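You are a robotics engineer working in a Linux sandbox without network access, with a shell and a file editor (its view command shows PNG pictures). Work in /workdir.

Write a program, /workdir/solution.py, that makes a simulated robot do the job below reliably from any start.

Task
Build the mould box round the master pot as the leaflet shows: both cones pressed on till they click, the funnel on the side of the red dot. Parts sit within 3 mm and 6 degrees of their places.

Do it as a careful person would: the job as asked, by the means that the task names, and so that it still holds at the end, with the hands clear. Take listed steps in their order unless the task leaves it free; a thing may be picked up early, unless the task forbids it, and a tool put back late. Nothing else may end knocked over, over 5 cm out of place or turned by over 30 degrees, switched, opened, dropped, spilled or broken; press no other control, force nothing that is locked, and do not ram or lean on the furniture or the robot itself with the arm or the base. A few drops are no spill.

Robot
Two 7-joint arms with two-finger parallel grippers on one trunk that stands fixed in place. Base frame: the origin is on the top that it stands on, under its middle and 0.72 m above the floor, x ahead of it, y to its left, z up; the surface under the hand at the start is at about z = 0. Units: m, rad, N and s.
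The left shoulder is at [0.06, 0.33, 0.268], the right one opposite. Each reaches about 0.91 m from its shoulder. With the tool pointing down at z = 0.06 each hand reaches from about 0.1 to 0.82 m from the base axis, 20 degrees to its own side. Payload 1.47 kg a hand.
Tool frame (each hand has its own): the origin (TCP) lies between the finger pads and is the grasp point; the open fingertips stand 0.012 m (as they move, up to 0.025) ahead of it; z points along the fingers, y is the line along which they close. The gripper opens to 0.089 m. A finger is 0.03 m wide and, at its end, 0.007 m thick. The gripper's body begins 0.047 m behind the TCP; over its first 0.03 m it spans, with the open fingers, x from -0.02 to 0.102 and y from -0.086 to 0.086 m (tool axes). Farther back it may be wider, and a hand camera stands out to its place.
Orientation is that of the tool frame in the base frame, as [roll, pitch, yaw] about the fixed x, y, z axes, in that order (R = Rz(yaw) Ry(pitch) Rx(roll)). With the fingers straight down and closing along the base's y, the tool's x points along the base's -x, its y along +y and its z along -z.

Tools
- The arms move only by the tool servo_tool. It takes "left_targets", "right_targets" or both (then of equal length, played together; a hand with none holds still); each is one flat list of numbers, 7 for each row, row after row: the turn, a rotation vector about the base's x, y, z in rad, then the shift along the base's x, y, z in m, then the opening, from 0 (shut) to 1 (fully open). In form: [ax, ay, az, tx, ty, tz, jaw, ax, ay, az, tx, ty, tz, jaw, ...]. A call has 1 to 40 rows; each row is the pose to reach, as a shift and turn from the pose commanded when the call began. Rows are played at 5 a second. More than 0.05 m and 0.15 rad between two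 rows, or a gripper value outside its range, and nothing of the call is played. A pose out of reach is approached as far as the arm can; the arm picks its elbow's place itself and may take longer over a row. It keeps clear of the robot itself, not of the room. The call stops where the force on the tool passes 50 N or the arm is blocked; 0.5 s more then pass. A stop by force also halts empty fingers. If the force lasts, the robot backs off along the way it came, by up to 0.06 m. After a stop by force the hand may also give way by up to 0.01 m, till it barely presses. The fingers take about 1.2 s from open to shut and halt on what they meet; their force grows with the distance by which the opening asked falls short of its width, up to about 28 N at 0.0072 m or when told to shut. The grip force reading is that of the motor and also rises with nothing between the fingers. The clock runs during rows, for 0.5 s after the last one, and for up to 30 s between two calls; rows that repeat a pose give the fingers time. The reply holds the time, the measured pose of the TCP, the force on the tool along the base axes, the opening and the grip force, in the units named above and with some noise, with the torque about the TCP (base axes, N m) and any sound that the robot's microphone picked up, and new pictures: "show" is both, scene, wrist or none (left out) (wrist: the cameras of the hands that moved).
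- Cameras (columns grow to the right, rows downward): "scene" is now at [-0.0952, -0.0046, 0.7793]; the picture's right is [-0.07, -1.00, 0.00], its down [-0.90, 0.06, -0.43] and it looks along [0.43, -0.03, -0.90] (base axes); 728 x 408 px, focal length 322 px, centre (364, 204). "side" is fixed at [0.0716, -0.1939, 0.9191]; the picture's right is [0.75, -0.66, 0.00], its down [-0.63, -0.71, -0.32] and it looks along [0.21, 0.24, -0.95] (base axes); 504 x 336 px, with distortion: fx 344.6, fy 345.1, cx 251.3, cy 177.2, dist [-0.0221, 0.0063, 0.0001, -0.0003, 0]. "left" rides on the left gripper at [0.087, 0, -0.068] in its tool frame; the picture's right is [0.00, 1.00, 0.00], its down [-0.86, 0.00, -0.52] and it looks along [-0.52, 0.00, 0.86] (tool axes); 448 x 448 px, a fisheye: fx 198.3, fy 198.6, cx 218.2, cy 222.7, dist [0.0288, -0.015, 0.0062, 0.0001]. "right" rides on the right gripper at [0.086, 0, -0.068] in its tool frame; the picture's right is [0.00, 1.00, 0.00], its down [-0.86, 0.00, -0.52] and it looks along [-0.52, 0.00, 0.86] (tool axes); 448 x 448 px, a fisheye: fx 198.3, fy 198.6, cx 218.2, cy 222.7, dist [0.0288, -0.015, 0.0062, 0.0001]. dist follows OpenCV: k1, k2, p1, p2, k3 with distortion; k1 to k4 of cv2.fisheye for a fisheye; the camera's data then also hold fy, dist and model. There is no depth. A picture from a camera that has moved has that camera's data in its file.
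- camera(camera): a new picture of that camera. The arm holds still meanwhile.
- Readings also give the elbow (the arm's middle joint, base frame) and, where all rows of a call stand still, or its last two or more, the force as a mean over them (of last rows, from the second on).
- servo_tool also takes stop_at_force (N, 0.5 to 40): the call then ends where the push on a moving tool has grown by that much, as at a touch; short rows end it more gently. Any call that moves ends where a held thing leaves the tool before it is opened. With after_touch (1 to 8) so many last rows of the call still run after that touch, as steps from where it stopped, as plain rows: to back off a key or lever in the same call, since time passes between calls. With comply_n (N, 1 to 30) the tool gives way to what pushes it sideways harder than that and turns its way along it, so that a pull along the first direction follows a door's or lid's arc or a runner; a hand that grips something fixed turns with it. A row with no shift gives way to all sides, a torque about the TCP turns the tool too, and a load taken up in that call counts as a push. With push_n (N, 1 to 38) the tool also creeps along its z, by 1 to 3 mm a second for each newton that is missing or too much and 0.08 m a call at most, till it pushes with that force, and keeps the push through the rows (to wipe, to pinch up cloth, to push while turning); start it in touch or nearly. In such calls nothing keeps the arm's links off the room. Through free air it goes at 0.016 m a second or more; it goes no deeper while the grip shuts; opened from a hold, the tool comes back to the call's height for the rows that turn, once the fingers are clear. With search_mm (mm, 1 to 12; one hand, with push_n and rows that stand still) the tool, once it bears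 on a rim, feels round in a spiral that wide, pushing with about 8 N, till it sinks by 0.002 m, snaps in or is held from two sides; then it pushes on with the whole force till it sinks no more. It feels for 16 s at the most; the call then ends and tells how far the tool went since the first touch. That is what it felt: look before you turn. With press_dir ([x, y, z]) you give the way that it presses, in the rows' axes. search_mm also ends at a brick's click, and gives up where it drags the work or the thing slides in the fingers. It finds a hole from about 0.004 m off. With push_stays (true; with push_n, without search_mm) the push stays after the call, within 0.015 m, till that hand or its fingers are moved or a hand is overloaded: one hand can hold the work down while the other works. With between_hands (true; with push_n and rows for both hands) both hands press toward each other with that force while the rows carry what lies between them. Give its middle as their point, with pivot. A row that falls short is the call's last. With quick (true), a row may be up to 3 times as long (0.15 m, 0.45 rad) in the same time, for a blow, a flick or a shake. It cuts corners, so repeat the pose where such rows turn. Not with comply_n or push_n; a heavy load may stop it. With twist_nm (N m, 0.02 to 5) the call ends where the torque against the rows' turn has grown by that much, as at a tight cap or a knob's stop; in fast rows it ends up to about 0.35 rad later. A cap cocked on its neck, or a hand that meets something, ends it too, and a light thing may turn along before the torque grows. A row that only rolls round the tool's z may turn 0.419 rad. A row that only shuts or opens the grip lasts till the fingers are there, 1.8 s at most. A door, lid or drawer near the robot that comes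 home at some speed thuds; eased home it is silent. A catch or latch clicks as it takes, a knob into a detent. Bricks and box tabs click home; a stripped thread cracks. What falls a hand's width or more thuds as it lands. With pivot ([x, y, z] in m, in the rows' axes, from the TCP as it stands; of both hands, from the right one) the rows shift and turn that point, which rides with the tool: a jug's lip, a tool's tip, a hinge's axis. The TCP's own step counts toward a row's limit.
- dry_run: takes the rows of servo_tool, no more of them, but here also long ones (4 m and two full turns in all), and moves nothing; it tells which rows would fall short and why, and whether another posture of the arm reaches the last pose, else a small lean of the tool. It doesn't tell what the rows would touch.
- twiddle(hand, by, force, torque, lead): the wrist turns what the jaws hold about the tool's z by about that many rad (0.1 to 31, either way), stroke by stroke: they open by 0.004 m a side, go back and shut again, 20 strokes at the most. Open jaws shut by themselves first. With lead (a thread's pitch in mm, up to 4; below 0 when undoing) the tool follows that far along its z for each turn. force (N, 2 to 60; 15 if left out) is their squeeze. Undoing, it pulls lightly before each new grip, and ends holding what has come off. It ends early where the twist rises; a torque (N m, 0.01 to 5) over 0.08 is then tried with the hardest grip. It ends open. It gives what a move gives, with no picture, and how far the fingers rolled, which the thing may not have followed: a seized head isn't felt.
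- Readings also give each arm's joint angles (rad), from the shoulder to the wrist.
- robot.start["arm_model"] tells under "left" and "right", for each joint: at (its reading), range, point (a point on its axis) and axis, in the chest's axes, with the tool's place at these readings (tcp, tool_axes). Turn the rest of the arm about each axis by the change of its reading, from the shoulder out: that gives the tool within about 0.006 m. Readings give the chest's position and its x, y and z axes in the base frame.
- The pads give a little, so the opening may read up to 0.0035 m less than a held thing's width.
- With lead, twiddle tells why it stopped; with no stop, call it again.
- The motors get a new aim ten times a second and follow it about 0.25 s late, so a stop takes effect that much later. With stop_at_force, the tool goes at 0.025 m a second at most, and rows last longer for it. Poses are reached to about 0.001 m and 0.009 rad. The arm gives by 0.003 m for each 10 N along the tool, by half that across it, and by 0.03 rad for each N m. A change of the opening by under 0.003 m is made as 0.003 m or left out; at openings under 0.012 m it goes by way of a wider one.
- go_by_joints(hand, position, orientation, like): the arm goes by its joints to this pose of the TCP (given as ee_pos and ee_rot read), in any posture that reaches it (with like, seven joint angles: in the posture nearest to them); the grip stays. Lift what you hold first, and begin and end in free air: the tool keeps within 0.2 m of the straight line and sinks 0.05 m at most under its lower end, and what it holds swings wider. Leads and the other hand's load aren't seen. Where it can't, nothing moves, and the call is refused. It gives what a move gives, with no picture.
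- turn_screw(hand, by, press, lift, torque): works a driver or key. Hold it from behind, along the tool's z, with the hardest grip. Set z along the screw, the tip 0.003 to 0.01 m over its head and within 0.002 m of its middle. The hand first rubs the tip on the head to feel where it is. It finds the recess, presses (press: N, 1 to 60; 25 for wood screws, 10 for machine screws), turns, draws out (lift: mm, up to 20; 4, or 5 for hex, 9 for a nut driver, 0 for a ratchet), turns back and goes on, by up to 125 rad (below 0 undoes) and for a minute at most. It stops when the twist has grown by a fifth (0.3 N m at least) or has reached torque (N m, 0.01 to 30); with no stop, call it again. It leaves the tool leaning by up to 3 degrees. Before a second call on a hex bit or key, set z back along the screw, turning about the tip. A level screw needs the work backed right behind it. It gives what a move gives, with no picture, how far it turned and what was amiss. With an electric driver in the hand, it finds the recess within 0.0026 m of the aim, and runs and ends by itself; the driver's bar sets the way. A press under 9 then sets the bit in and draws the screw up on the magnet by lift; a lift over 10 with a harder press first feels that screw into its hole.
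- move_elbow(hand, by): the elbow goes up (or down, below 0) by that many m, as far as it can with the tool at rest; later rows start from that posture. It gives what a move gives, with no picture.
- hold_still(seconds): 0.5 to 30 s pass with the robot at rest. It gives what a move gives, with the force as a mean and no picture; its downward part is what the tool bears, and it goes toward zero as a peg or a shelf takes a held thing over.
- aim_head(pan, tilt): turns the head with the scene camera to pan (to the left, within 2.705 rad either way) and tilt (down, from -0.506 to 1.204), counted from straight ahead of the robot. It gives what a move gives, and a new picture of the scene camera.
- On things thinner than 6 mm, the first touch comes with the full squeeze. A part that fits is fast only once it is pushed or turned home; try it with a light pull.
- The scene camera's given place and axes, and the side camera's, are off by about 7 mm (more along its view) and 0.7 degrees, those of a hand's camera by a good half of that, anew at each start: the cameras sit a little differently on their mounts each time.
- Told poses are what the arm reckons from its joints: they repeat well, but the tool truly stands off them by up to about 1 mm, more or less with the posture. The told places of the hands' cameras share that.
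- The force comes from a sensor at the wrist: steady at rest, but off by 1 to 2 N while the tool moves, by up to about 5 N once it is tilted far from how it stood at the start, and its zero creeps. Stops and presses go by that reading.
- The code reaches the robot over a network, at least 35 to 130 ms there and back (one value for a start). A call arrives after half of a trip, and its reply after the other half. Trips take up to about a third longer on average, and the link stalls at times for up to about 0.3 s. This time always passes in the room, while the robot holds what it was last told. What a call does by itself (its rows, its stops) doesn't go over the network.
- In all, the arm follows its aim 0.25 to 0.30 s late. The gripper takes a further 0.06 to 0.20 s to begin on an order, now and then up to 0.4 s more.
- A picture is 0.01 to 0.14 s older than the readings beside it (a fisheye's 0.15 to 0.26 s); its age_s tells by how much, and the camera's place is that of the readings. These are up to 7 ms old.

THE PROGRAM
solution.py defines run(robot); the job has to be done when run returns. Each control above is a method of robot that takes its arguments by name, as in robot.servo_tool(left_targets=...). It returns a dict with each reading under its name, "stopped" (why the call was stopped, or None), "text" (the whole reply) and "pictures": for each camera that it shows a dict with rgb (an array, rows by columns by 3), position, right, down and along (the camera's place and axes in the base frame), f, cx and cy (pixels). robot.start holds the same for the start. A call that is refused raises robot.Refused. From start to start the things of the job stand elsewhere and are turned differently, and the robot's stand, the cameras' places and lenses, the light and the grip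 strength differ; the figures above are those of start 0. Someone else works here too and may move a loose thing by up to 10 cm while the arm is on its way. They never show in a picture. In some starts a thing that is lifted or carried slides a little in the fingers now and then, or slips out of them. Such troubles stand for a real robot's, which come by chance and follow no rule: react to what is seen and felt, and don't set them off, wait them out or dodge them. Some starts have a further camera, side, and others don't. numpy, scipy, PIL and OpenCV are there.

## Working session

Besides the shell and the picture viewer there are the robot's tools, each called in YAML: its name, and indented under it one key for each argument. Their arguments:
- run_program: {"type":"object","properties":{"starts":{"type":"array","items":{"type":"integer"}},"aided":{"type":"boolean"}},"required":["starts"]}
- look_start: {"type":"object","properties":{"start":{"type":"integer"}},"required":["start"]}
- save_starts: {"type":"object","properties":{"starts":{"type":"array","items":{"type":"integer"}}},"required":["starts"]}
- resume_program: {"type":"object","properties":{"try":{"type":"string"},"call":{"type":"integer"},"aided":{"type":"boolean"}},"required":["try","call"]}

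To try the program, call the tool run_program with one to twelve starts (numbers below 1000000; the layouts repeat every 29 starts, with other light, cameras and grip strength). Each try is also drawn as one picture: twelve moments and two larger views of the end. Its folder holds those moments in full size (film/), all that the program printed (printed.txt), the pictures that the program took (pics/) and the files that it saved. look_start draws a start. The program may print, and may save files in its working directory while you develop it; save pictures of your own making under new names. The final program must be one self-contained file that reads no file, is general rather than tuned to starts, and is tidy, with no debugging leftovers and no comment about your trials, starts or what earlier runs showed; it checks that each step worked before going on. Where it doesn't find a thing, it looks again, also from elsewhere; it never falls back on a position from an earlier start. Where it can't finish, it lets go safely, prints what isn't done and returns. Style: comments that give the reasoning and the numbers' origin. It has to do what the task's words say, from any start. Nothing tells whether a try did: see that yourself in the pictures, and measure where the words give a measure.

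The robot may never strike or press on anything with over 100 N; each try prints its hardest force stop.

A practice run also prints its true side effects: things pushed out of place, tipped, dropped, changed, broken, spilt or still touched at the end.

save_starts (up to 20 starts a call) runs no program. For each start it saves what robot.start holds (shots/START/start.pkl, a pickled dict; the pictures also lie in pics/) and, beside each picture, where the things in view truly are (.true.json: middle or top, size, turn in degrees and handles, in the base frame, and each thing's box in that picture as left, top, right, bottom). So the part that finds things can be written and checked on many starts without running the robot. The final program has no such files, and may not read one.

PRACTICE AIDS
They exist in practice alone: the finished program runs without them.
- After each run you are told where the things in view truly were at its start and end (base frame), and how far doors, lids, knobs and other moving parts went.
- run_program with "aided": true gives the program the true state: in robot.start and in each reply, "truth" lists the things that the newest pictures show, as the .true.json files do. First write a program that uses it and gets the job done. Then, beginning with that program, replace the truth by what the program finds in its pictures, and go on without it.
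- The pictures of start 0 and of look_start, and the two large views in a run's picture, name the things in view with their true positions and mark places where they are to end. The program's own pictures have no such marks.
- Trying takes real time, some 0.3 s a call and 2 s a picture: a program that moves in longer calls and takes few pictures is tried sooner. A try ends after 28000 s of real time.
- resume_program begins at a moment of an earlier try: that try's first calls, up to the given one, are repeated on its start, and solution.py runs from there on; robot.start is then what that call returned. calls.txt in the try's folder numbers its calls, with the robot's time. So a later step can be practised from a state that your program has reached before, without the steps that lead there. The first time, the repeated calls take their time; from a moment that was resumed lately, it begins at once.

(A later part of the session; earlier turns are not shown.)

run_program:
  starts: [153,155,156,157,158,159,163,150,154,160,161,162]
  aided: true

```text
start 153: the program ran to its end; ended at 792 s after 626 calls; force stops 0; side effects: none; picture: runs/058_start153/film.png
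truly, at the start (base frame, m): master pot middle [0.144, 0.098, 0.024], turned -141.0 degrees; long wall middle [0.207, 0.315, 0.046], turned -90.0 degrees; short wall middle [0.317, 0.315, 0.046], turned -90.0 degrees; long wall middle [0.262, 0.315, 0.046], turned -90.0 degrees; short wall middle [0.372, 0.315, 0.046], turned -90.0 degrees; pouring bridge middle [0.376, -0.064, 0.012], turned 149.0 degrees; weight pin middle [0.424, -0.208, 0.01], turned 1.0 degrees; small funnel middle [0.319, -0.24, 0.021], turned -158.0 degrees; register cone middle [0.214, -0.109, 0.007], turned 69.0 degrees; register cone middle [0.15, 0.161, 0.007], turned -176.0 degrees; mould box leaflet middle [0.581, 0.072, 0.128], turned -91.0 degrees
truly, at the end (base frame, m): master pot middle [0.286, 0.1, 0.04], turned -154.0 degrees; long wall middle [0.243, 0.1, 0.046], turned -90.0 degrees; short wall middle [0.287, 0.047, 0.046], turned -180.0 degrees; long wall middle [0.331, 0.1, 0.046], turned -90.0 degrees; short wall middle [0.287, 0.153, 0.046], turned 0.0 degrees; pouring bridge middle [0.287, 0.1, 0.084], turned -90.0 degrees; weight pin middle [0.287, 0.1, 0.094], turned -144.0 degrees; small funnel middle [0.287, 0.064, 0.104], turned 8.0 degrees; register cone middle [0.26, 0.136, 0.026], turned -47.0 degrees; register cone middle [0.314, 0.064, 0.026], turned -56.0 degrees; spiral plate middle [0.246, -0.798, 0.013], turned -100.0 degrees
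The mould box is built.
finished, real 998s

start 155: the program ran to its end; ended at 678 s after 467 calls; force stops 0; side effects: none; picture: runs/058_start155/film.png
truly, at the start (base frame, m): master pot middle [0.066, 0.172, 0.024], turned -127.0 degrees; long wall middle [0.207, 0.365, 0.046], turned -90.0 degrees; short wall middle [0.317, 0.365, 0.046], turned -90.0 degrees; long wall middle [0.262, 0.365, 0.046], turned -90.0 degrees; short wall middle [0.372, 0.365, 0.046], turned -90.0 degrees; pouring bridge middle [0.373, -0.088, 0.012], turned -27.0 degrees; weight pin middle [0.137, 0.084, 0.01], turned -100.0 degrees; small funnel middle [0.194, -0.137, 0.021], turned -44.0 degrees; register cone middle [0.381, -0.012, 0.007], turned 41.0 degrees; register cone middle [0.169, 0.13, 0.007], turned -83.0 degrees; mould box leaflet middle [0.561, 0.111, 0.128], turned -92.0 degrees
truly, at the end (base frame, m): master pot middle [0.287, 0.149, 0.04], turned -146.0 degrees; long wall middle [0.243, 0.15, 0.046], turned 90.0 degrees; short wall middle [0.287, 0.097, 0.046], turned 0.0 degrees; long wall middle [0.331, 0.15, 0.046], turned -90.0 degrees; short wall middle [0.287, 0.203, 0.046], turned -180.0 degrees; pouring bridge middle [0.287, 0.151, 0.084], turned -90.0 degrees; weight pin middle [0.287, 0.151, 0.094], turned -159.0 degrees; small funnel middle [0.287, 0.115, 0.104], turned -88.0 degrees; register cone middle [0.26, 0.186, 0.026], turned 127.0 degrees; register cone middle [0.314, 0.114, 0.026], turned 134.0 degrees; spiral plate middle [0.246, -0.748, 0.013], turned -100.0 degrees
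The mould box is built.
finished, real 835s

start 156: the program ran to its end; ended at 743 s after 518 calls; force stops 0; side effects: none; picture: runs/058_start156/film.png
truly, at the start (base frame, m): master pot middle [0.141, -0.23, 0.024], turned -54.0 degrees; long wall middle [0.257, 0.315, 0.046], turned -90.0 degrees; short wall middle [0.367, 0.315, 0.046], turned -90.0 degrees; long wall middle [0.312, 0.315, 0.046], turned -90.0 degrees; short wall middle [0.422, 0.315, 0.046], turned -90.0 degrees; pouring bridge middle [0.312, -0.243, 0.012], turned -155.0 degrees; weight pin middle [0.45, -0.026, 0.01], turned -105.0 degrees; small funnel middle [0.229, -0.041, 0.021], turned -88.0 degrees; register cone middle [0.466, 0.203, 0.007], turned -43.0 degrees; register cone middle [0.455, 0.041, 0.007], turned -171.0 degrees; mould box leaflet middle [0.607, 0.06, 0.128], turned -89.0 degrees; votive mould middle [0.417, -0.44, 0.025], turned 90.0 degrees; sliding pin middle [0.327, -0.415, 0.016], turned -83.0 degrees
truly, at the end (base frame, m): master pot middle [0.337, 0.1, 0.04], turned -22.0 degrees; long wall middle [0.293, 0.101, 0.046], turned -90.0 degrees; short wall middle [0.337, 0.047, 0.046], turned 0.0 degrees; long wall middle [0.381, 0.101, 0.046], turned -90.0 degrees; short wall middle [0.337, 0.153, 0.046], turned 180.0 degrees; pouring bridge middle [0.338, 0.1, 0.084], turned -90.0 degrees; weight pin middle [0.338, 0.1, 0.094], turned -143.0 degrees; small funnel middle [0.338, 0.065, 0.104], turned -117.0 degrees; register cone middle [0.31, 0.136, 0.026], turned -34.0 degrees; register cone middle [0.364, 0.064, 0.026], turned -55.0 degrees
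The mould box is built.
finished, real 862s

start 157: the program ran to its end; ended at 633 s after 475 calls; force stops 0; side effects: none; picture: runs/058_start157/film.png
truly, at the start (base frame, m): master pot middle [0.19, 0.052, 0.024], turned -132.0 degrees; long wall middle [0.257, 0.265, 0.046], turned -90.0 degrees; short wall middle [0.367, 0.265, 0.046], turned -90.0 degrees; long wall middle [0.312, 0.265, 0.046], turned -90.0 degrees; short wall middle [0.422, 0.265, 0.046], turned -90.0 degrees; pouring bridge middle [0.213, -0.187, 0.012], turned -92.0 degrees; weight pin middle [0.402, -0.104, 0.01], turned -55.0 degrees; small funnel middle [0.423, -0.258, 0.021], turned -112.0 degrees; register cone middle [0.497, -0.075, 0.007], turned 76.0 degrees; register cone middle [0.484, 0.007, 0.007], turned -174.0 degrees; mould box leaflet middle [0.626, 0.061, 0.128], turned -91.0 degrees
truly, at the end (base frame, m): master pot middle [0.337, 0.051, 0.04], turned -146.0 degrees; long wall middle [0.293, 0.05, 0.046], turned -90.0 degrees; short wall middle [0.337, -0.003, 0.046], turned -180.0 degrees; long wall middle [0.381, 0.05, 0.046], turned -90.0 degrees; short wall middle [0.337, 0.103, 0.046], turned 0.0 degrees; pouring bridge middle [0.338, 0.05, 0.084], turned -90.0 degrees; weight pin middle [0.338, 0.05, 0.094], turned -21.0 degrees; small funnel middle [0.338, 0.013, 0.104], turned -107.0 degrees; register cone middle [0.31, 0.086, 0.026], turned -33.0 degrees; register cone middle [0.364, 0.014, 0.026], turned -51.0 degrees
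The mould box is built.
finished, real 751s

start 158: the program ran to its end; ended at 640 s after 463 calls; force stops 0; side effects: none; picture: runs/058_start158/film.png
truly, at the start (base frame, m): master pot middle [0.12, -0.076, 0.024], turned -90.0 degrees; long wall middle [0.257, 0.165, 0.046], turned -90.0 degrees; short wall middle [0.367, 0.165, 0.046], turned -90.0 degrees; long wall middle [0.312, 0.165, 0.046], turned -90.0 degrees; short wall middle [0.422, 0.165, 0.046], turned -90.0 degrees; pouring bridge middle [0.397, -0.221, 0.012], turned -11.0 degrees; weight pin middle [0.462, -0.159, 0.01], turned -112.0 degrees; small funnel middle [0.498, -0.38, 0.021], turned -150.0 degrees; register cone middle [0.208, -0.141, 0.007], turned 101.0 degrees; register cone middle [0.425, -0.082, 0.007], turned -70.0 degrees; mould box leaflet middle [0.606, -0.038, 0.128], turned -89.0 degrees
truly, at the end (base frame, m): master pot middle [0.337, -0.05, 0.04], turned -125.0 degrees; long wall middle [0.293, -0.05, 0.046], turned -90.0 degrees; short wall middle [0.337, -0.103, 0.046], turned -180.0 degrees; long wall middle [0.381, -0.05, 0.046], turned -90.0 degrees; short wall middle [0.337, 0.003, 0.046], turned -180.0 degrees; pouring bridge middle [0.338, -0.049, 0.084], turned -90.0 degrees; weight pin middle [0.338, -0.05, 0.094], turned -21.0 degrees; small funnel middle [0.338, -0.085, 0.104], turned -75.0 degrees; register cone middle [0.31, -0.014, 0.026], turned -39.0 degrees; register cone middle [0.364, -0.086, 0.026], turned -27.0 degrees
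The mould box is built.
finished, real 731s

start 159: the program ran to its end; ended at 635 s after 470 calls; force stops 0; side effects: none; picture: runs/058_start159/film.png
truly, at the start (base frame, m): master pot middle [0.125, 0.012, 0.024], turned 33.0 degrees; long wall middle [0.257, 0.115, 0.046], turned -90.0 degrees; short wall middle [0.367, 0.115, 0.046], turned -90.0 degrees; long wall middle [0.312, 0.115, 0.046], turned -90.0 degrees; short wall middle [0.422, 0.115, 0.046], turned -90.0 degrees; pouring bridge middle [0.06, -0.196, 0.012], turned -149.0 degrees; weight pin middle [0.291, -0.277, 0.01], turned -19.0 degrees; small funnel middle [0.441, -0.119, 0.021], turned 154.0 degrees; register cone middle [0.342, -0.286, 0.007], turned 132.0 degrees; register cone middle [0.336, -0.401, 0.007], turned 58.0 degrees; mould box leaflet middle [0.613, -0.122, 0.128], turned -92.0 degrees
truly, at the end (base frame, m): master pot middle [0.337, -0.1, 0.04], turned -4.0 degrees; long wall middle [0.293, -0.1, 0.046], turned -90.0 degrees; short wall middle [0.337, -0.153, 0.046], turned -180.0 degrees; long wall middle [0.381, -0.1, 0.046], turned -90.0 degrees; short wall middle [0.337, -0.047, 0.046], turned -180.0 degrees; pouring bridge middle [0.337, -0.099, 0.084], turned -90.0 degrees; weight pin middle [0.337, -0.099, 0.094], turned 6.0 degrees; small funnel middle [0.337, -0.135, 0.104], turned -158.0 degrees; register cone middle [0.364, -0.136, 0.026], turned -45.0 degrees; register cone middle [0.31, -0.064, 0.026], turned -65.0 degrees
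The mould box is built.
finished, real 782s

start 163: the program ran to its end; ended at 745 s after 509 calls; force stops 0; side effects: none; picture: runs/058_start163/film.png
truly, at the start (base frame, m): master pot middle [0.177, -0.315, 0.024], turned -86.0 degrees; long wall middle [0.157, 0.265, 0.046], turned -90.0 degrees; short wall middle [0.267, 0.265, 0.046], turned -90.0 degrees; long wall middle [0.212, 0.265, 0.046], turned -90.0 degrees; short wall middle [0.322, 0.265, 0.046], turned -90.0 degrees; pouring bridge middle [0.315, -0.211, 0.012], turned -122.0 degrees; weight pin middle [0.344, 0.06, 0.01], turned 57.0 degrees; small funnel middle [0.072, 0.081, 0.021], turned -9.0 degrees; register cone middle [0.094, 0.213, 0.007], turned 165.0 degrees; register cone middle [0.094, 0.013, 0.007], turned -163.0 degrees; mould box leaflet middle [0.531, 0.079, 0.128], turned -88.0 degrees
truly, at the end (base frame, m): master pot middle [0.237, 0.051, 0.04], turned 31.0 degrees; long wall middle [0.193, 0.05, 0.046], turned -90.0 degrees; short wall middle [0.237, -0.003, 0.046], turned -180.0 degrees; long wall middle [0.281, 0.05, 0.046], turned -90.0 degrees; short wall middle [0.237, 0.103, 0.046], turned -180.0 degrees; pouring bridge middle [0.236, 0.05, 0.084], turned -90.0 degrees; weight pin middle [0.236, 0.049, 0.094], turned 132.0 degrees; small funnel middle [0.237, 0.014, 0.104], turned 5.0 degrees; register cone middle [0.21, 0.086, 0.026], turned -31.0 degrees; register cone middle [0.264, 0.014, 0.026], turned -44.0 degrees; spiral plate middle [0.196, -0.848, 0.013], turned -100.0 degrees; votive lid middle [0.24, 0.87, 0.015], turned -70.0 degrees; votive candle middle [0.24, 0.97, 0.027], turned 90.0 degrees
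truly, parts that move: right window handle turns from 0 (shut) to 90 (open) degrees: 0 at the start, 0 to 0 on the way, 0 at the end
The mould box is built.
finished, real 884s

start 150: the program ran to its end; ended at 617 s after 498 calls; force stops 0; side effects: none; picture: runs/058_start150/film.png
truly, at the start (base frame, m): master pot middle [0.285, -0.229, 0.024], turned 58.0 degrees; long wall middle [0.257, 0.165, 0.046], turned -90.0 degrees; short wall middle [0.367, 0.165, 0.046], turned -90.0 degrees; long wall middle [0.312, 0.165, 0.046], turned -90.0 degrees; short wall middle [0.422, 0.165, 0.046], turned -90.0 degrees; pouring bridge middle [0.433, -0.207, 0.012], turned -92.0 degrees; weight pin middle [0.396, -0.344, 0.01], turned -2.0 degrees; small funnel middle [0.141, -0.266, 0.021], turned 56.0 degrees; register cone middle [0.323, 0.063, 0.007], turned -20.0 degrees; register cone middle [0.572, -0.225, 0.007], turned 42.0 degrees; mould box leaflet middle [0.622, 0.045, 0.128], turned -88.0 degrees; votive mould middle [0.417, -0.59, 0.025], turned 90.0 degrees; sliding pin middle [0.327, -0.565, 0.016], turned -83.0 degrees; sliding pin middle [0.327, -0.62, 0.016], turned -87.0 degrees
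truly, at the end (base frame, m): master pot middle [0.337, -0.05, 0.04], turned 81.0 degrees; long wall middle [0.293, -0.05, 0.046], turned -90.0 degrees; short wall middle [0.337, -0.103, 0.046], turned -180.0 degrees; long wall middle [0.381, -0.05, 0.046], turned -90.0 degrees; short wall middle [0.337, 0.003, 0.046], turned -180.0 degrees; pouring bridge middle [0.338, -0.05, 0.084], turned -90.0 degrees; weight pin middle [0.338, -0.05, 0.094], turned -144.0 degrees; small funnel middle [0.338, -0.086, 0.104], turned 93.0 degrees; register cone middle [0.364, -0.086, 0.026], turned 156.0 degrees; register cone middle [0.31, -0.014, 0.026], turned -64.0 degrees
The mould box is built.
finished, real 804s

start 154: the program ran to its end; ended at 639 s after 477 calls; force stops 0; side effects: none; picture: runs/058_start154/film.png
truly, at the start (base frame, m): master pot middle [0.19, -0.091, 0.024], turned -113.0 degrees; long wall middle [0.257, 0.215, 0.046], turned -90.0 degrees; short wall middle [0.367, 0.215, 0.046], turned -90.0 degrees; long wall middle [0.312, 0.215, 0.046], turned -90.0 degrees; short wall middle [0.422, 0.215, 0.046], turned -90.0 degrees; pouring bridge middle [0.386, -0.18, 0.012], turned -161.0 degrees; weight pin middle [0.166, 0.043, 0.01], turned -150.0 degrees; small funnel middle [0.479, 0.022, 0.021], turned -168.0 degrees; register cone middle [0.443, -0.293, 0.007], turned 169.0 degrees; register cone middle [0.399, -0.108, 0.007], turned -35.0 degrees; mould box leaflet middle [0.631, 0.018, 0.128], turned -89.0 degrees
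truly, at the end (base frame, m): master pot middle [0.336, 0.001, 0.04], turned -120.0 degrees; long wall middle [0.293, 0.0, 0.046], turned -90.0 degrees; short wall middle [0.337, -0.053, 0.046], turned -180.0 degrees; long wall middle [0.381, 0.001, 0.046], turned -90.0 degrees; short wall middle [0.337, 0.053, 0.046], turned -180.0 degrees; pouring bridge middle [0.337, 0.0, 0.084], turned -90.0 degrees; weight pin middle [0.337, 0.0, 0.094], turned -137.0 degrees; small funnel middle [0.337, -0.035, 0.104], turned -180.0 degrees; register cone middle [0.31, 0.036, 0.026], turned -51.0 degrees; register cone middle [0.364, -0.036, 0.026], turned 130.0 degrees
The mould box is built.
finished, real 765s

start 160: the program ran to its end; ended at 671 s after 507 calls; force stops 0; side effects: none; picture: runs/058_start160/film.png
truly, at the start (base frame, m): master pot middle [0.097, 0.183, 0.024], turned 33.0 degrees; long wall middle [0.207, 0.315, 0.046], turned -90.0 degrees; short wall middle [0.317, 0.315, 0.046], turned -90.0 degrees; long wall middle [0.262, 0.315, 0.046], turned -90.0 degrees; short wall middle [0.372, 0.315, 0.046], turned -90.0 degrees; pouring bridge middle [0.376, -0.129, 0.012], turned 71.0 degrees; weight pin middle [0.145, 0.039, 0.01], turned 0.0 degrees; small funnel middle [0.079, -0.143, 0.021], turned 68.0 degrees; register cone middle [0.178, 0.143, 0.007], turned -57.0 degrees; register cone middle [0.095, 0.078, 0.007], turned 133.0 degrees; mould box leaflet middle [0.531, 0.156, 0.128], turned -87.0 degrees
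truly, at the end (base frame, m): master pot middle [0.287, 0.101, 0.04], turned 10.0 degrees; long wall middle [0.243, 0.1, 0.046], turned -90.0 degrees; short wall middle [0.287, 0.047, 0.046], turned 180.0 degrees; long wall middle [0.331, 0.1, 0.046], turned -90.0 degrees; short wall middle [0.287, 0.153, 0.046], turned 0.0 degrees; pouring bridge middle [0.288, 0.099, 0.084], turned -90.0 degrees; weight pin middle [0.288, 0.099, 0.094], turned -3.0 degrees; small funnel middle [0.288, 0.062, 0.104], turned 104.0 degrees; register cone middle [0.314, 0.064, 0.026], turned -55.0 degrees; register cone middle [0.26, 0.136, 0.026], turned -32.0 degrees; spiral plate middle [0.246, -0.798, 0.013], turned -100.0 degrees
The mould box is built.
finished, real 835s

start 161: the program ran to its end; ended at 582 s after 441 calls; force stops 0; side effects: none; picture: runs/058_start161/film.png
truly, at the start (base frame, m): master pot middle [0.211, -0.132, 0.024], turned 115.0 degrees; long wall middle [0.207, 0.265, 0.046], turned -90.0 degrees; short wall middle [0.317, 0.265, 0.046], turned -90.0 degrees; long wall middle [0.262, 0.265, 0.046], turned -90.0 degrees; short wall middle [0.372, 0.265, 0.046], turned -90.0 degrees; pouring bridge middle [0.398, -0.181, 0.012], turned -132.0 degrees; weight pin middle [0.043, -0.155, 0.01], turned -75.0 degrees; small funnel middle [0.148, -0.053, 0.021], turned -22.0 degrees; register cone middle [0.171, 0.125, 0.007], turned -155.0 degrees; register cone middle [0.199, 0.083, 0.007], turned 110.0 degrees; mould box leaflet middle [0.548, 0.141, 0.128], turned -82.0 degrees
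truly, at the end (base frame, m): master pot middle [0.287, 0.05, 0.04], turned 116.0 degrees; long wall middle [0.243, 0.05, 0.046], turned -90.0 degrees; short wall middle [0.287, -0.003, 0.046], turned -180.0 degrees; long wall middle [0.331, 0.05, 0.046], turned -90.0 degrees; short wall middle [0.287, 0.103, 0.046], turned 0.0 degrees; pouring bridge middle [0.286, 0.05, 0.084], turned -90.0 degrees; weight pin middle [0.286, 0.051, 0.094], turned -13.0 degrees; small funnel middle [0.286, 0.014, 0.104], turned 9.0 degrees; register cone middle [0.26, 0.086, 0.026], turned -41.0 degrees; register cone middle [0.314, 0.014, 0.026], turned -31.0 degrees; spiral plate middle [0.246, -0.848, 0.013], turned -100.0 degrees
The mould box is built.
finished, real 709s

start 162: the program ran to its end; ended at 587 s after 444 calls; force stops 0; side effects: none; picture: runs/058_start162/film.png
truly, at the start (base frame, m): master pot middle [0.184, 0.224, 0.024], turned 101.0 degrees; long wall middle [0.257, 0.365, 0.046], turned -90.0 degrees; short wall middle [0.367, 0.365, 0.046], turned -90.0 degrees; long wall middle [0.312, 0.365, 0.046], turned -90.0 degrees; short wall middle [0.422, 0.365, 0.046], turned -90.0 degrees; pouring bridge middle [0.226, -0.203, 0.012], turned 111.0 degrees; weight pin middle [0.162, 0.014, 0.01], turned -37.0 degrees; small funnel middle [0.24, 0.029, 0.021], turned -44.0 degrees; register cone middle [0.228, 0.152, 0.007], turned -177.0 degrees; register cone middle [0.203, 0.113, 0.007], turned -49.0 degrees; mould box leaflet middle [0.566, 0.136, 0.128], turned -95.0 degrees
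truly, at the end (base frame, m): master pot middle [0.337, 0.15, 0.04], turned 81.0 degrees; long wall middle [0.293, 0.15, 0.046], turned -90.0 degrees; short wall middle [0.337, 0.097, 0.046], turned -180.0 degrees; long wall middle [0.381, 0.15, 0.046], turned -90.0 degrees; short wall middle [0.337, 0.203, 0.046], turned -180.0 degrees; pouring bridge middle [0.338, 0.15, 0.084], turned -90.0 degrees; weight pin middle [0.338, 0.15, 0.094], turned -21.0 degrees; small funnel middle [0.338, 0.114, 0.104], turned -20.0 degrees; register cone middle [0.364, 0.114, 0.026], turned -74.0 degrees; register cone middle [0.31, 0.186, 0.026], turned -41.0 degrees
The mould box is built.
finished, real 710s
```

```bash
cd /workdir; for f in runs/058_start*/log.txt; do echo "$f C$(grep -c CAUGHT $f) $(grep -E "TROUBLE|EARLY|WAYOUT|TOUCH|FOREARM" $f | sed 's/.*s\] *//' | cut -c1-60 | sort | uniq -c | tr -s ' ' | tr '\n' ';')"; done | cut -c1-330; grep -h "reply:" runs/058*/log.txt | grep -v snap | cut -c1-200
```

```text
runs/058_start150/log.txt C2 
runs/058_start153/log.txt C5  3 TROUBLE it slipped; 1 TROUBLE misfit it would not go in;
runs/058_start154/log.txt C1 
runs/058_start155/log.txt C2 
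runs/058_start156/log.txt C2 
runs/058_start157/log.txt C2 
runs/058_start158/log.txt C0 
runs/058_start159/log.txt C0 
runs/058_start160/log.txt C0  1 TROUBLE it slipped;
runs/058_start161/log.txt C1 
runs/058_start162/log.txt C1 
runs/058_start163/log.txt C0  1 WAYOUT [ 278 -257 86] h-150 t0; 1 WAYOUT [ 288 -209 170] h-150 t0;
[456 561s]    reply: None {'left hand out of reach, approached as far as the arm can': 'row 1'}
[328 399s]    reply: stopped in row 8 (left hand): the held thing left the tool; the commanded pose is now the measured one {}
[395 478s]    reply: stopped in row 1 (left hand): the held thing left the tool; the commanded pose is now the measured one {}
[555 684s]    reply: stopped in row 11 (right hand): the held thing left the tool; the commanded pose is now the measured one {'heard': 'thud'}
[405 529s]    reply: stopped in row 9 (left hand): the held thing left the tool; the commanded pose is now the measured one {'heard': 'thud'}
[223 356s]    reply: None {'left hand out of reach, approached as far as the arm can': 'row 18 (row 18: the arm would meet the other arm; short by 0.006 m and 0.0 rad)'}
```

```bash
cd /workdir && grep -B14 -A8 -m1 "WAYOUT" runs/058_start163/log.txt | cut -c1-210; echo; grep -B6 -A6 "row 1'" runs/058_start150/log.txt runs/058_start15[3-9]/log.txt | cut -c1-200 | head -30; grep -B5 -A5 "would meet the other arm; short by 0.006" runs/058*/log.txt | grep -v dry | cut -c1-220 | head -30
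```

```text
[208 339s]    dry: left hand would fall short: row 26, 27, 28, 29 (row 26: the arm would meet the other arm; short by 0.033 m and 0.0 rad; another posture of the arm rea
[209 339s]    dry: left hand would fall short: row 19, 20, 21 (row 19: the arm would meet the other arm; short by 0.027 m and 0.0 rad; another posture of the arm reaches
[210 339s]    dry: left hand would fall short: row 29, 30, 31, 32 (row 29: the arm would meet the other arm; short by 0.027 m and 0.0 rad; another posture of the arm rea
[211 339s]    dry: left hand would fall short: row 29, 30, 31, 32 (row 29: the arm would meet the other arm; short by 0.032 m and 0.0 rad; another posture of the arm rea
[212 339s]    dry: left hand would fall short: row 33, 34, 35, 36 (row 33: the arm would meet the other arm; short by 0.026 m and 0.0 rad; another posture of the arm rea
[216 349s]    fit sure: x [ 0.   0.  -0.   0.  -0.  45.7] swell 0.1 merit 0.70 n 99
[216 349s] map POT[ 177 -316] l0 y3 g2 e[ 0 -1  0] ; all: BFHPP
[216 349s]    224 picks
[217 349s]    dry: left hand would fall short: row 2, 15, 16, 17, 18, 19, 20 (row 2: the arm would meet the other arm; short by 0.031 m and 0.0 rad; no clear posture rea
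[218 349s]    dry: left hand would fall short: row 7, 8, 9, 10, 14, 15 (row 7: the arm would meet the other arm; short by 0.017 m and 0.105 rad; no clear posture reaches
[219 349s]    dry: left hand would fall short: row 2, 21, 22, 23, 24, 25, 26 (row 2: the arm would meet the other arm; short by 0.031 m and 0.0 rad; no clear posture rea
[220 349s]    dry: left hand would fall short: row 3, 4, 5, 6, 7, 8 (row 3: the arm would meet the other arm; short by 0.022 m and 0.0 rad; another posture of the arm re
[221 349s]    dry: left hand would fall short: row 3, 4 (row 3: the arm would meet the other arm; short by 0.031 m and 0.0 rad; another posture of the arm reaches the la
[222 349s]    dry: left hand would fall short: row 2 (row 2: the arm would meet the other arm; short by 0.031 m and 0.0 rad; another posture of the arm reaches the last 
[222 349s] WAYOUT [ 278 -257   86] h-150 t0
[223 356s]    reply: None {'left hand out of reach, approached as far as the arm can': 'row 18 (row 18: the arm would meet the other arm; short by 0.006 m and 0.0 rad)'}
[224 359s] WAYOUT [ 288 -209  170] h-150 t0
[225 366s] park left [ 0.785  0.445  0.548  1.22  -0.223  1.534 -1.321]
[229 373s] plan right pick [ 182 -315   36] h3 t-25 open 67 place [242  49  52] h-15 t-25 refused 1
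[232 380s]    fit found: x [-0.4  0.4  0.   0.  -0.  -0. ] swell 0.2 merit 0.70 n 109
[239 389s] gripped 51.7 of 51; off [ 0.5 -0.2  0.3] F [0.3 0.  0.2]
[240 390s]    route vias 0 rows 21 top 0.104
[244 396s]    fit held: x [-0.2  0.4 -0.1  1.6 19.7 -4.6 -0. ] swell 0.5 merit 0.65 n 102

runs/058_start150/log.txt-[446 540s] park right [-0.155 -0.616  0.113  2.293  0.065  1.463 -0.066]
runs/058_start150/log.txt-[452 553s]    fit sure: x [-0.   0.1 -0.  -0.  -0.   2. ] swell -0.1 merit 0.83 n 60
runs/058_start150/log.txt-[452 553s] map HOLDER[ 313 -321] l0 y-179 g1 | FUNNEL[ 142 -266] l0 y7 g2 e[1 0 0] ; all: FH
runs/058_start150/log.txt-[452 553s]    166 picks
runs/058_start150/log.txt-[454 553s] plan left pick [ 151 -258   44] h-143 t55 open 56 place [340 -74 128] h-105 t55 refused 0
runs/058_start150/log.txt-[455 558s] ELBOW [0.328 0.248 0.369] [ 0.12   1.157  1.227  1.986 -0.178  0.475 -1.393]
runs/058_start150/log.txt:[456 561s]    reply: None {'left hand out of reach, approached as far as the arm can': 'row 1'}
runs/058_start150/log.txt-[456 561s]    now [0.159  0.1599 0.492 ] [ 0.993  0.546  0.185  1.887  1.196  0.92  -2.232]
runs/058_start150/log.txt-[458 562s]    fit found: x [ 0.7  0.5 -0.  -0.   0.  -0. ] swell -0.0 merit 0.98 n 48
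runs/058_start150/log.txt-[465 570s] gripped 39.1 of 40; off [-0.4 -0.5  0.8] F [-0.1  0.6  1.2]
runs/058_start150/log.txt-[466 572s]    route vias 0 rows 13 top 0.182
runs/058_start150/log.txt-[470 576s]    fit held: x [-0.  -0.1  0.  -0.   1.7 -0.4  0. ] swell -0.0 merit 0.85 n 47
runs/058_start150/log.txt-[470 576s]    fit plate: x [-0.9  0.7 -0.7 -2.8 -2.1 -5. ] swell -0.1 merit 0.55 n 84
runs/058_start163/log.txt-[222 349s] WAYOUT [ 278 -257   86] h-150 t0
runs/058_start163/log.txt:[223 356s]    reply: None {'left hand out of reach, approached as far as the arm can': 'row 18 (row 18: the arm would meet the other arm; short by 0.006 m and 0.0 rad)'}
runs/058_start163/log.txt-[224 359s] WAYOUT [ 288 -209  170] h-150 t0
runs/058_start163/log.txt-[225 366s] park left [ 0.785  0.445  0.548  1.22  -0.223  1.534 -1.321]
runs/058_start163/log.txt-[229 373s] plan right pick [ 182 -315   36] h3 t-25 open 67 place [242  49  52] h-15 t-25 refused 1
runs/058_start163/log.txt-[232 380s]    fit found: x [-0.4  0.4  0.   0.  -0.  -0. ] swell 0.2 merit 0.70 n 109
runs/058_start163/log.txt-[239 389s] gripped 51.7 of 51; off [ 0.5 -0.2  0.3] F [0.3 0.  0.2]
```

run_program:
  starts: [164,165,166,167,168,169,170,171,172,173,174,175]
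  aided: true

```text
start 164: the program ran to its end; ended at 676 s after 508 calls; force stops 0; side effects: none; picture: runs/059_start164/film.png
truly, at the start (base frame, m): master pot middle [0.097, 0.071, 0.024], turned -16.0 degrees; long wall middle [0.207, 0.315, 0.046], turned -90.0 degrees; short wall middle [0.317, 0.315, 0.046], turned -90.0 degrees; long wall middle [0.262, 0.315, 0.046], turned -90.0 degrees; short wall middle [0.372, 0.315, 0.046], turned -90.0 degrees; pouring bridge middle [0.393, -0.016, 0.012], turned 48.0 degrees; weight pin middle [0.105, -0.107, 0.01], turned 59.0 degrees; small funnel middle [0.137, 0.167, 0.021], turned -18.0 degrees; register cone middle [0.381, -0.136, 0.007], turned -36.0 degrees; register cone middle [0.283, -0.226, 0.007], turned -149.0 degrees; mould box leaflet middle [0.568, 0.13, 0.128], turned -91.0 degrees
truly, at the end (base frame, m): master pot middle [0.288, 0.1, 0.04], turned -47.0 degrees; long wall middle [0.243, 0.1, 0.046], turned -90.0 degrees; short wall middle [0.287, 0.047, 0.046], turned 180.0 degrees; long wall middle [0.331, 0.1, 0.046], turned 90.0 degrees; short wall middle [0.287, 0.153, 0.046], turned 0.0 degrees; pouring bridge middle [0.287, 0.101, 0.084], turned -90.0 degrees; weight pin middle [0.287, 0.101, 0.094], turned 172.0 degrees; small funnel middle [0.287, 0.065, 0.104], turned -48.0 degrees; register cone middle [0.314, 0.064, 0.026], turned -56.0 degrees; register cone middle [0.26, 0.136, 0.026], turned -164.0 degrees; spiral plate middle [0.246, -0.798, 0.013], turned -100.0 degrees
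The mould box is built.
finished, real 679s

start 165: the program ran to its end; ended at 667 s after 503 calls; force stops 0; side effects: none; picture: runs/059_start165/film.png
truly, at the start (base frame, m): master pot middle [0.095, 0.035, 0.024], turned -18.0 degrees; long wall middle [0.157, 0.265, 0.046], turned -90.0 degrees; short wall middle [0.267, 0.265, 0.046], turned -90.0 degrees; long wall middle [0.212, 0.265, 0.046], turned -90.0 degrees; short wall middle [0.322, 0.265, 0.046], turned -90.0 degrees; pouring bridge middle [0.375, -0.218, 0.012], turned -175.0 degrees; weight pin middle [0.272, -0.098, 0.01], turned 44.0 degrees; small funnel middle [0.117, -0.115, 0.021], turned 82.0 degrees; register cone middle [0.389, 0.028, 0.007], turned -55.0 degrees; register cone middle [0.103, -0.029, 0.007], turned -94.0 degrees; mould box leaflet middle [0.521, 0.079, 0.128], turned -90.0 degrees
truly, at the end (base frame, m): master pot middle [0.238, 0.05, 0.04], turned -49.0 degrees; long wall middle [0.193, 0.05, 0.046], turned -90.0 degrees; short wall middle [0.237, -0.003, 0.046], turned -180.0 degrees; long wall middle [0.281, 0.05, 0.046], turned -90.0 degrees; short wall middle [0.237, 0.103, 0.046], turned -180.0 degrees; pouring bridge middle [0.237, 0.05, 0.084], turned -90.0 degrees; weight pin middle [0.238, 0.05, 0.094], turned -6.0 degrees; small funnel middle [0.237, 0.014, 0.104], turned 112.0 degrees; register cone middle [0.264, 0.014, 0.026], turned -62.0 degrees; register cone middle [0.21, 0.086, 0.026], turned -12.0 degrees; spiral plate middle [0.196, -0.848, 0.013], turned -100.0 degrees; votive lid middle [0.24, 0.87, 0.015], turned -70.0 degrees; votive candle middle [0.24, 0.97, 0.027], turned 90.0 degrees
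The mould box is built.
finished, real 660s

start 166: the program ran to its end; ended at 836 s after 610 calls; force stops 0; side effects: none; picture: runs/059_start166/film.png
truly, at the start (base frame, m): master pot middle [0.428, 0.037, 0.024], turned -35.0 degrees; long wall middle [0.207, 0.215, 0.046], turned -90.0 degrees; short wall middle [0.317, 0.215, 0.046], turned -90.0 degrees; long wall middle [0.262, 0.215, 0.046], turned -90.0 degrees; short wall middle [0.372, 0.215, 0.046], turned -90.0 degrees; pouring bridge middle [0.168, -0.322, 0.012], turned -90.0 degrees; weight pin middle [0.115, 0.032, 0.01], turned -46.0 degrees; small funnel middle [0.177, -0.167, 0.021], turned 4.0 degrees; register cone middle [0.153, 0.18, 0.007], turned 146.0 degrees; register cone middle [0.446, -0.047, 0.007], turned 152.0 degrees; mould box leaflet middle [0.58, 0.009, 0.128], turned -90.0 degrees
truly, at the end (base frame, m): master pot middle [0.286, 0.0, 0.04], turned -19.0 degrees; long wall middle [0.243, 0.0, 0.046], turned -90.0 degrees; short wall middle [0.287, -0.053, 0.046], turned 180.0 degrees; long wall middle [0.331, 0.0, 0.046], turned -90.0 degrees; short wall middle [0.287, 0.053, 0.046], turned 180.0 degrees; pouring bridge middle [0.288, 0.001, 0.084], turned -90.0 degrees; weight pin middle [0.288, 0.001, 0.094], turned 179.0 degrees; small funnel middle [0.288, -0.035, 0.104], turned 4.0 degrees; register cone middle [0.26, 0.036, 0.026], turned -50.0 degrees; register cone middle [0.314, -0.036, 0.026], turned -39.0 degrees; spiral plate middle [0.246, -0.898, 0.013], turned -100.0 degrees
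The mould box is built.
finished, real 825s

start 167: the program ran to its end; ended at 630 s after 472 calls; force stops 0; side effects: none; picture: runs/059_start167/film.png
truly, at the start (base frame, m): master pot middle [0.264, -0.125, 0.024], turned -95.0 degrees; long wall middle [0.257, 0.215, 0.046], turned -90.0 degrees; short wall middle [0.367, 0.215, 0.046], turned -90.0 degrees; long wall middle [0.312, 0.215, 0.046], turned -90.0 degrees; short wall middle [0.422, 0.215, 0.046], turned -90.0 degrees; pouring bridge middle [0.081, -0.156, 0.012], turned 133.0 degrees; weight pin middle [0.473, -0.153, 0.01], turned -95.0 degrees; small funnel middle [0.158, 0.059, 0.021], turned -62.0 degrees; register cone middle [0.425, -0.34, 0.007], turned -165.0 degrees; register cone middle [0.377, -0.166, 0.007], turned -157.0 degrees; mould box leaflet middle [0.597, 0.105, 0.128], turned -94.0 degrees
truly, at the end (base frame, m): master pot middle [0.337, 0.0, 0.04], turned -93.0 degrees; long wall middle [0.293, 0.0, 0.046], turned -90.0 degrees; short wall middle [0.337, -0.053, 0.046], turned -180.0 degrees; long wall middle [0.381, 0.0, 0.046], turned -90.0 degrees; short wall middle [0.337, 0.053, 0.046], turned -180.0 degrees; pouring bridge middle [0.338, -0.001, 0.084], turned -90.0 degrees; weight pin middle [0.338, 0.0, 0.094], turned -21.0 degrees; small funnel middle [0.337, -0.037, 0.104], turned -32.0 degrees; register cone middle [0.31, 0.036, 0.026], turned 150.0 degrees; register cone middle [0.364, -0.036, 0.026], turned 147.0 degrees
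The mould box is built.
finished, real 615s

start 168: the program ran to its end; ended at 770 s after 586 calls; force stops 0; side effects: none; picture: runs/059_start168/film.png
truly, at the start (base frame, m): master pot middle [0.011, 0.108, 0.024], turned -166.0 degrees; long wall middle [0.157, 0.315, 0.046], turned -90.0 degrees; short wall middle [0.267, 0.315, 0.046], turned -90.0 degrees; long wall middle [0.212, 0.315, 0.046], turned -90.0 degrees; short wall middle [0.322, 0.315, 0.046], turned -90.0 degrees; pouring bridge middle [0.403, -0.134, 0.012], turned 50.0 degrees; weight pin middle [0.234, -0.046, 0.01], turned -55.0 degrees; small funnel middle [0.343, -0.244, 0.021], turned 148.0 degrees; register cone middle [0.332, -0.03, 0.007], turned 59.0 degrees; register cone middle [0.083, 0.224, 0.007], turned -74.0 degrees; mould box leaflet middle [0.477, 0.177, 0.128], turned -91.0 degrees
truly, at the end (base frame, m): master pot middle [0.236, 0.101, 0.04], turned -167.0 degrees; long wall middle [0.193, 0.1, 0.046], turned -90.0 degrees; short wall middle [0.237, 0.047, 0.046], turned 180.0 degrees; long wall middle [0.281, 0.1, 0.046], turned -90.0 degrees; short wall middle [0.237, 0.153, 0.046], turned 0.0 degrees; pouring bridge middle [0.237, 0.1, 0.084], turned -90.0 degrees; weight pin middle [0.238, 0.1, 0.094], turned -24.0 degrees; small funnel middle [0.237, 0.063, 0.104], turned 155.0 degrees; register cone middle [0.264, 0.064, 0.026], turned -47.0 degrees; register cone middle [0.21, 0.136, 0.026], turned -34.0 degrees; spiral plate middle [0.196, -0.798, 0.013], turned -100.0 degrees
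The mould box is built.
finished, real 771s

start 169: the program ran to its end; ended at 601 s after 452 calls; force stops 0; side effects: none; picture: runs/059_start169/film.png
truly, at the start (base frame, m): master pot middle [0.208, -0.237, 0.024], turned 85.0 degrees; long wall middle [0.257, 0.215, 0.046], turned -90.0 degrees; short wall middle [0.367, 0.215, 0.046], turned -90.0 degrees; long wall middle [0.312, 0.215, 0.046], turned -90.0 degrees; short wall middle [0.422, 0.215, 0.046], turned -90.0 degrees; pouring bridge middle [0.298, -0.324, 0.012], turned 169.0 degrees; weight pin middle [0.178, 0.103, 0.01], turned -145.0 degrees; small funnel middle [0.432, -0.1, 0.014], turned -161.0 degrees; register cone middle [0.348, -0.219, 0.007], turned 165.0 degrees; register cone middle [0.215, 0.017, 0.007], turned 54.0 degrees; mould box leaflet middle [0.608, -0.007, 0.128], turned -89.0 degrees
truly, at the end (base frame, m): master pot middle [0.337, 0.0, 0.04], turned 118.0 degrees; long wall middle [0.293, 0.0, 0.046], turned -90.0 degrees; short wall middle [0.337, -0.053, 0.046], turned -180.0 degrees; long wall middle [0.381, 0.001, 0.046], turned -90.0 degrees; short wall middle [0.337, 0.053, 0.046], turned 0.0 degrees; pouring bridge middle [0.337, 0.001, 0.084], turned -89.0 degrees; weight pin middle [0.336, 0.001, 0.094], turned -159.0 degrees; small funnel middle [0.337, -0.035, 0.104], turned -30.0 degrees; register cone middle [0.31, 0.036, 0.026], turned 150.0 degrees; register cone middle [0.364, -0.036, 0.026], turned 139.0 degrees
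The mould box is built.
finished, real 603s

start 170: the program ran to its end; ended at 737 s after 533 calls; force stops 0; side effects: none; picture: runs/059_start170/film.png
truly, at the start (base frame, m): master pot middle [0.468, 0.1, 0.024], turned 139.0 degrees; long wall middle [0.257, 0.265, 0.046], turned -90.0 degrees; short wall middle [0.367, 0.265, 0.046], turned -90.0 degrees; long wall middle [0.312, 0.265, 0.046], turned -90.0 degrees; short wall middle [0.422, 0.265, 0.046], turned -90.0 degrees; pouring bridge middle [0.434, -0.129, 0.012], turned 73.0 degrees; weight pin middle [0.265, -0.288, 0.01], turned -60.0 degrees; small funnel middle [0.333, -0.187, 0.021], turned 75.0 degrees; register cone middle [0.15, -0.169, 0.007], turned 97.0 degrees; register cone middle [0.463, 0.003, 0.007], turned 168.0 degrees; mould box leaflet middle [0.625, 0.068, 0.128], turned -91.0 degrees
truly, at the end (base frame, m): master pot middle [0.337, 0.05, 0.04], turned 124.0 degrees; long wall middle [0.293, 0.05, 0.046], turned -90.0 degrees; short wall middle [0.337, -0.003, 0.046], turned -180.0 degrees; long wall middle [0.381, 0.05, 0.046], turned -90.0 degrees; short wall middle [0.337, 0.103, 0.046], turned 0.0 degrees; pouring bridge middle [0.338, 0.05, 0.084], turned -90.0 degrees; weight pin middle [0.338, 0.05, 0.094], turned 148.0 degrees; small funnel middle [0.337, 0.015, 0.104], turned 73.0 degrees; register cone middle [0.31, 0.086, 0.026], turned 151.0 degrees; register cone middle [0.364, 0.014, 0.026], turned -59.0 degrees
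The mould box is built.
finished, real 706s

start 171: the program ran to its end; ended at 737 s after 539 calls; force stops 0; side effects: none; picture: runs/059_start171/film.png
truly, at the start (base frame, m): master pot middle [0.198, 0.036, 0.024], turned 37.0 degrees; long wall middle [0.257, 0.215, 0.046], turned -90.0 degrees; short wall middle [0.367, 0.215, 0.046], turned -90.0 degrees; long wall middle [0.312, 0.215, 0.046], turned -90.0 degrees; short wall middle [0.422, 0.215, 0.046], turned -90.0 degrees; pouring bridge middle [0.542, -0.297, 0.012], turned -139.0 degrees; weight pin middle [0.252, -0.251, 0.01], turned -77.0 degrees; small funnel middle [0.42, -0.108, 0.021], turned -61.0 degrees; register cone middle [0.138, -0.033, 0.007], turned 45.0 degrees; register cone middle [0.516, -0.212, 0.007], turned -16.0 degrees; mould box leaflet middle [0.614, 0.033, 0.128], turned -94.0 degrees
truly, at the end (base frame, m): master pot middle [0.336, 0.0, 0.04], turned 21.0 degrees; long wall middle [0.293, 0.0, 0.046], turned -90.0 degrees; short wall middle [0.337, -0.053, 0.046], turned -180.0 degrees; long wall middle [0.381, 0.0, 0.046], turned -90.0 degrees; short wall middle [0.337, 0.053, 0.046], turned -180.0 degrees; pouring bridge middle [0.338, 0.001, 0.084], turned -90.0 degrees; weight pin middle [0.338, 0.001, 0.094], turned 166.0 degrees; small funnel middle [0.338, -0.035, 0.104], turned 16.0 degrees; register cone middle [0.364, -0.036, 0.026], turned -72.0 degrees; register cone middle [0.31, 0.036, 0.026], turned -39.0 degrees
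The mould box is built.
finished, real 719s

start 172: the program ran to its end; ended at 665 s after 510 calls; force stops 0; side effects: none; picture: runs/059_start172/film.png
truly, at the start (base frame, m): master pot middle [0.118, 0.093, 0.024], turned -109.0 degrees; long wall middle [0.207, 0.315, 0.046], turned -90.0 degrees; short wall middle [0.317, 0.315, 0.046], turned -90.0 degrees; long wall middle [0.262, 0.315, 0.046], turned -90.0 degrees; short wall middle [0.372, 0.315, 0.046], turned -90.0 degrees; pouring bridge middle [0.086, -0.065, 0.012], turned -96.0 degrees; weight pin middle [0.237, -0.091, 0.01], turned 174.0 degrees; small funnel middle [0.481, -0.105, 0.021], turned 171.0 degrees; register cone middle [0.183, 0.103, 0.007], turned -70.0 degrees; register cone middle [0.179, 0.029, 0.007], turned 100.0 degrees; mould box leaflet middle [0.533, 0.179, 0.128], turned -93.0 degrees
truly, at the end (base frame, m): master pot middle [0.288, 0.1, 0.04], turned -144.0 degrees; long wall middle [0.243, 0.1, 0.046], turned -90.0 degrees; short wall middle [0.287, 0.047, 0.046], turned -180.0 degrees; long wall middle [0.331, 0.1, 0.046], turned -90.0 degrees; short wall middle [0.287, 0.153, 0.046], turned 0.0 degrees; pouring bridge middle [0.288, 0.099, 0.084], turned -90.0 degrees; weight pin middle [0.288, 0.099, 0.094], turned -141.0 degrees; small funnel middle [0.288, 0.063, 0.104], turned 161.0 degrees; register cone middle [0.26, 0.136, 0.026], turned -43.0 degrees; register cone middle [0.314, 0.064, 0.026], turned -73.0 degrees; spiral plate middle [0.246, -0.798, 0.013], turned -100.0 degrees
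The mould box is built.
finished, real 644s

start 173: the program ran to its end; ended at 741 s after 553 calls; force stops 0; side effects: none; picture: runs/059_start173/film.png
truly, at the start (base frame, m): master pot middle [0.313, -0.077, 0.024], turned 167.0 degrees; long wall middle [0.257, 0.315, 0.046], turned -90.0 degrees; short wall middle [0.367, 0.315, 0.046], turned -90.0 degrees; long wall middle [0.312, 0.315, 0.046], turned -90.0 degrees; short wall middle [0.422, 0.315, 0.046], turned -90.0 degrees; pouring bridge middle [0.438, -0.179, 0.012], turned -156.0 degrees; weight pin middle [0.229, -0.031, 0.01], turned 69.0 degrees; small funnel middle [0.415, -0.053, 0.021], turned -103.0 degrees; register cone middle [0.082, 0.041, 0.007], turned -51.0 degrees; register cone middle [0.19, 0.09, 0.007], turned -122.0 degrees; mould box leaflet middle [0.615, 0.155, 0.128], turned -92.0 degrees
truly, at the end (base frame, m): master pot middle [0.337, 0.1, 0.04], turned -172.0 degrees; long wall middle [0.293, 0.1, 0.046], turned -90.0 degrees; short wall middle [0.337, 0.047, 0.046], turned 0.0 degrees; long wall middle [0.381, 0.1, 0.046], turned -90.0 degrees; short wall middle [0.337, 0.153, 0.046], turned -180.0 degrees; pouring bridge middle [0.337, 0.1, 0.084], turned -90.0 degrees; weight pin middle [0.337, 0.1, 0.094], turned -140.0 degrees; small funnel middle [0.337, 0.065, 0.104], turned -89.0 degrees; register cone middle [0.31, 0.136, 0.026], turned 151.0 degrees; register cone middle [0.364, 0.064, 0.026], turned 140.0 degrees
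The mould box is built.
finished, real 694s

start 174: the program ran to its end; ended at 626 s after 471 calls; force stops 0; side effects: none; picture: runs/059_start174/film.png
truly, at the start (base frame, m): master pot middle [0.454, -0.089, 0.024], turned 87.0 degrees; long wall middle [0.257, 0.215, 0.046], turned -90.0 degrees; short wall middle [0.367, 0.215, 0.046], turned -90.0 degrees; long wall middle [0.312, 0.215, 0.046], turned -90.0 degrees; short wall middle [0.422, 0.215, 0.046], turned -90.0 degrees; pouring bridge middle [0.138, -0.078, 0.012], turned 133.0 degrees; weight pin middle [0.281, -0.202, 0.01], turned 63.0 degrees; small funnel middle [0.253, -0.311, 0.021], turned -108.0 degrees; register cone middle [0.308, -0.133, 0.007], turned 166.0 degrees; register cone middle [0.39, -0.147, 0.007], turned 33.0 degrees; mould box leaflet middle [0.635, -0.001, 0.128], turned -91.0 degrees
truly, at the end (base frame, m): master pot middle [0.336, 0.0, 0.04], turned 101.0 degrees; long wall middle [0.293, 0.0, 0.046], turned -90.0 degrees; short wall middle [0.337, -0.053, 0.046], turned -180.0 degrees; long wall middle [0.381, 0.0, 0.046], turned -90.0 degrees; short wall middle [0.337, 0.053, 0.046], turned 180.0 degrees; pouring bridge middle [0.281, 0.446, 0.012], turned -83.0 degrees; weight pin middle [0.281, -0.202, 0.01], turned 63.0 degrees; small funnel middle [0.253, -0.311, 0.021], turned -108.0 degrees; register cone middle [0.364, -0.036, 0.026], turned -49.0 degrees; register cone middle [0.31, 0.036, 0.026], turned -49.0 degrees
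Stopped at the bridge: no clear pose is in reach.
Not in place: the bridge, the weight pin, the funnel.
finished, real 643s

start 175: the program ran to its end; ended at 654 s after 460 calls; force stops 0; side effects: none; picture: runs/059_start175/film.png
truly, at the start (base frame, m): master pot middle [0.324, 0.026, 0.024], turned 37.0 degrees; long wall middle [0.257, 0.415, 0.046], turned -90.0 degrees; short wall middle [0.367, 0.415, 0.046], turned -90.0 degrees; long wall middle [0.312, 0.415, 0.046], turned -90.0 degrees; short wall middle [0.422, 0.415, 0.046], turned -90.0 degrees; pouring bridge middle [0.177, -0.106, 0.012], turned -22.0 degrees; weight pin middle [0.163, 0.212, 0.01], turned -3.0 degrees; small funnel middle [0.081, 0.088, 0.021], turned 92.0 degrees; register cone middle [0.214, 0.202, 0.007], turned -71.0 degrees; register cone middle [0.211, 0.115, 0.007], turned 92.0 degrees; mould box leaflet middle [0.58, 0.218, 0.128], turned -95.0 degrees
truly, at the end (base frame, m): master pot middle [0.337, 0.2, 0.04], turned 42.0 degrees; long wall middle [0.293, 0.201, 0.046], turned 90.0 degrees; short wall middle [0.337, 0.147, 0.046], turned 0.0 degrees; long wall middle [0.381, 0.201, 0.046], turned -90.0 degrees; short wall middle [0.337, 0.253, 0.046], turned -180.0 degrees; pouring bridge middle [0.337, 0.201, 0.084], turned -90.0 degrees; weight pin middle [0.337, 0.201, 0.094], turned -6.0 degrees; small funnel middle [0.337, 0.165, 0.104], turned 115.0 degrees; register cone middle [0.364, 0.164, 0.026], turned -66.0 degrees; register cone middle [0.31, 0.236, 0.026], turned -49.0 degrees
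The mould box is built.
finished, real 614s
```

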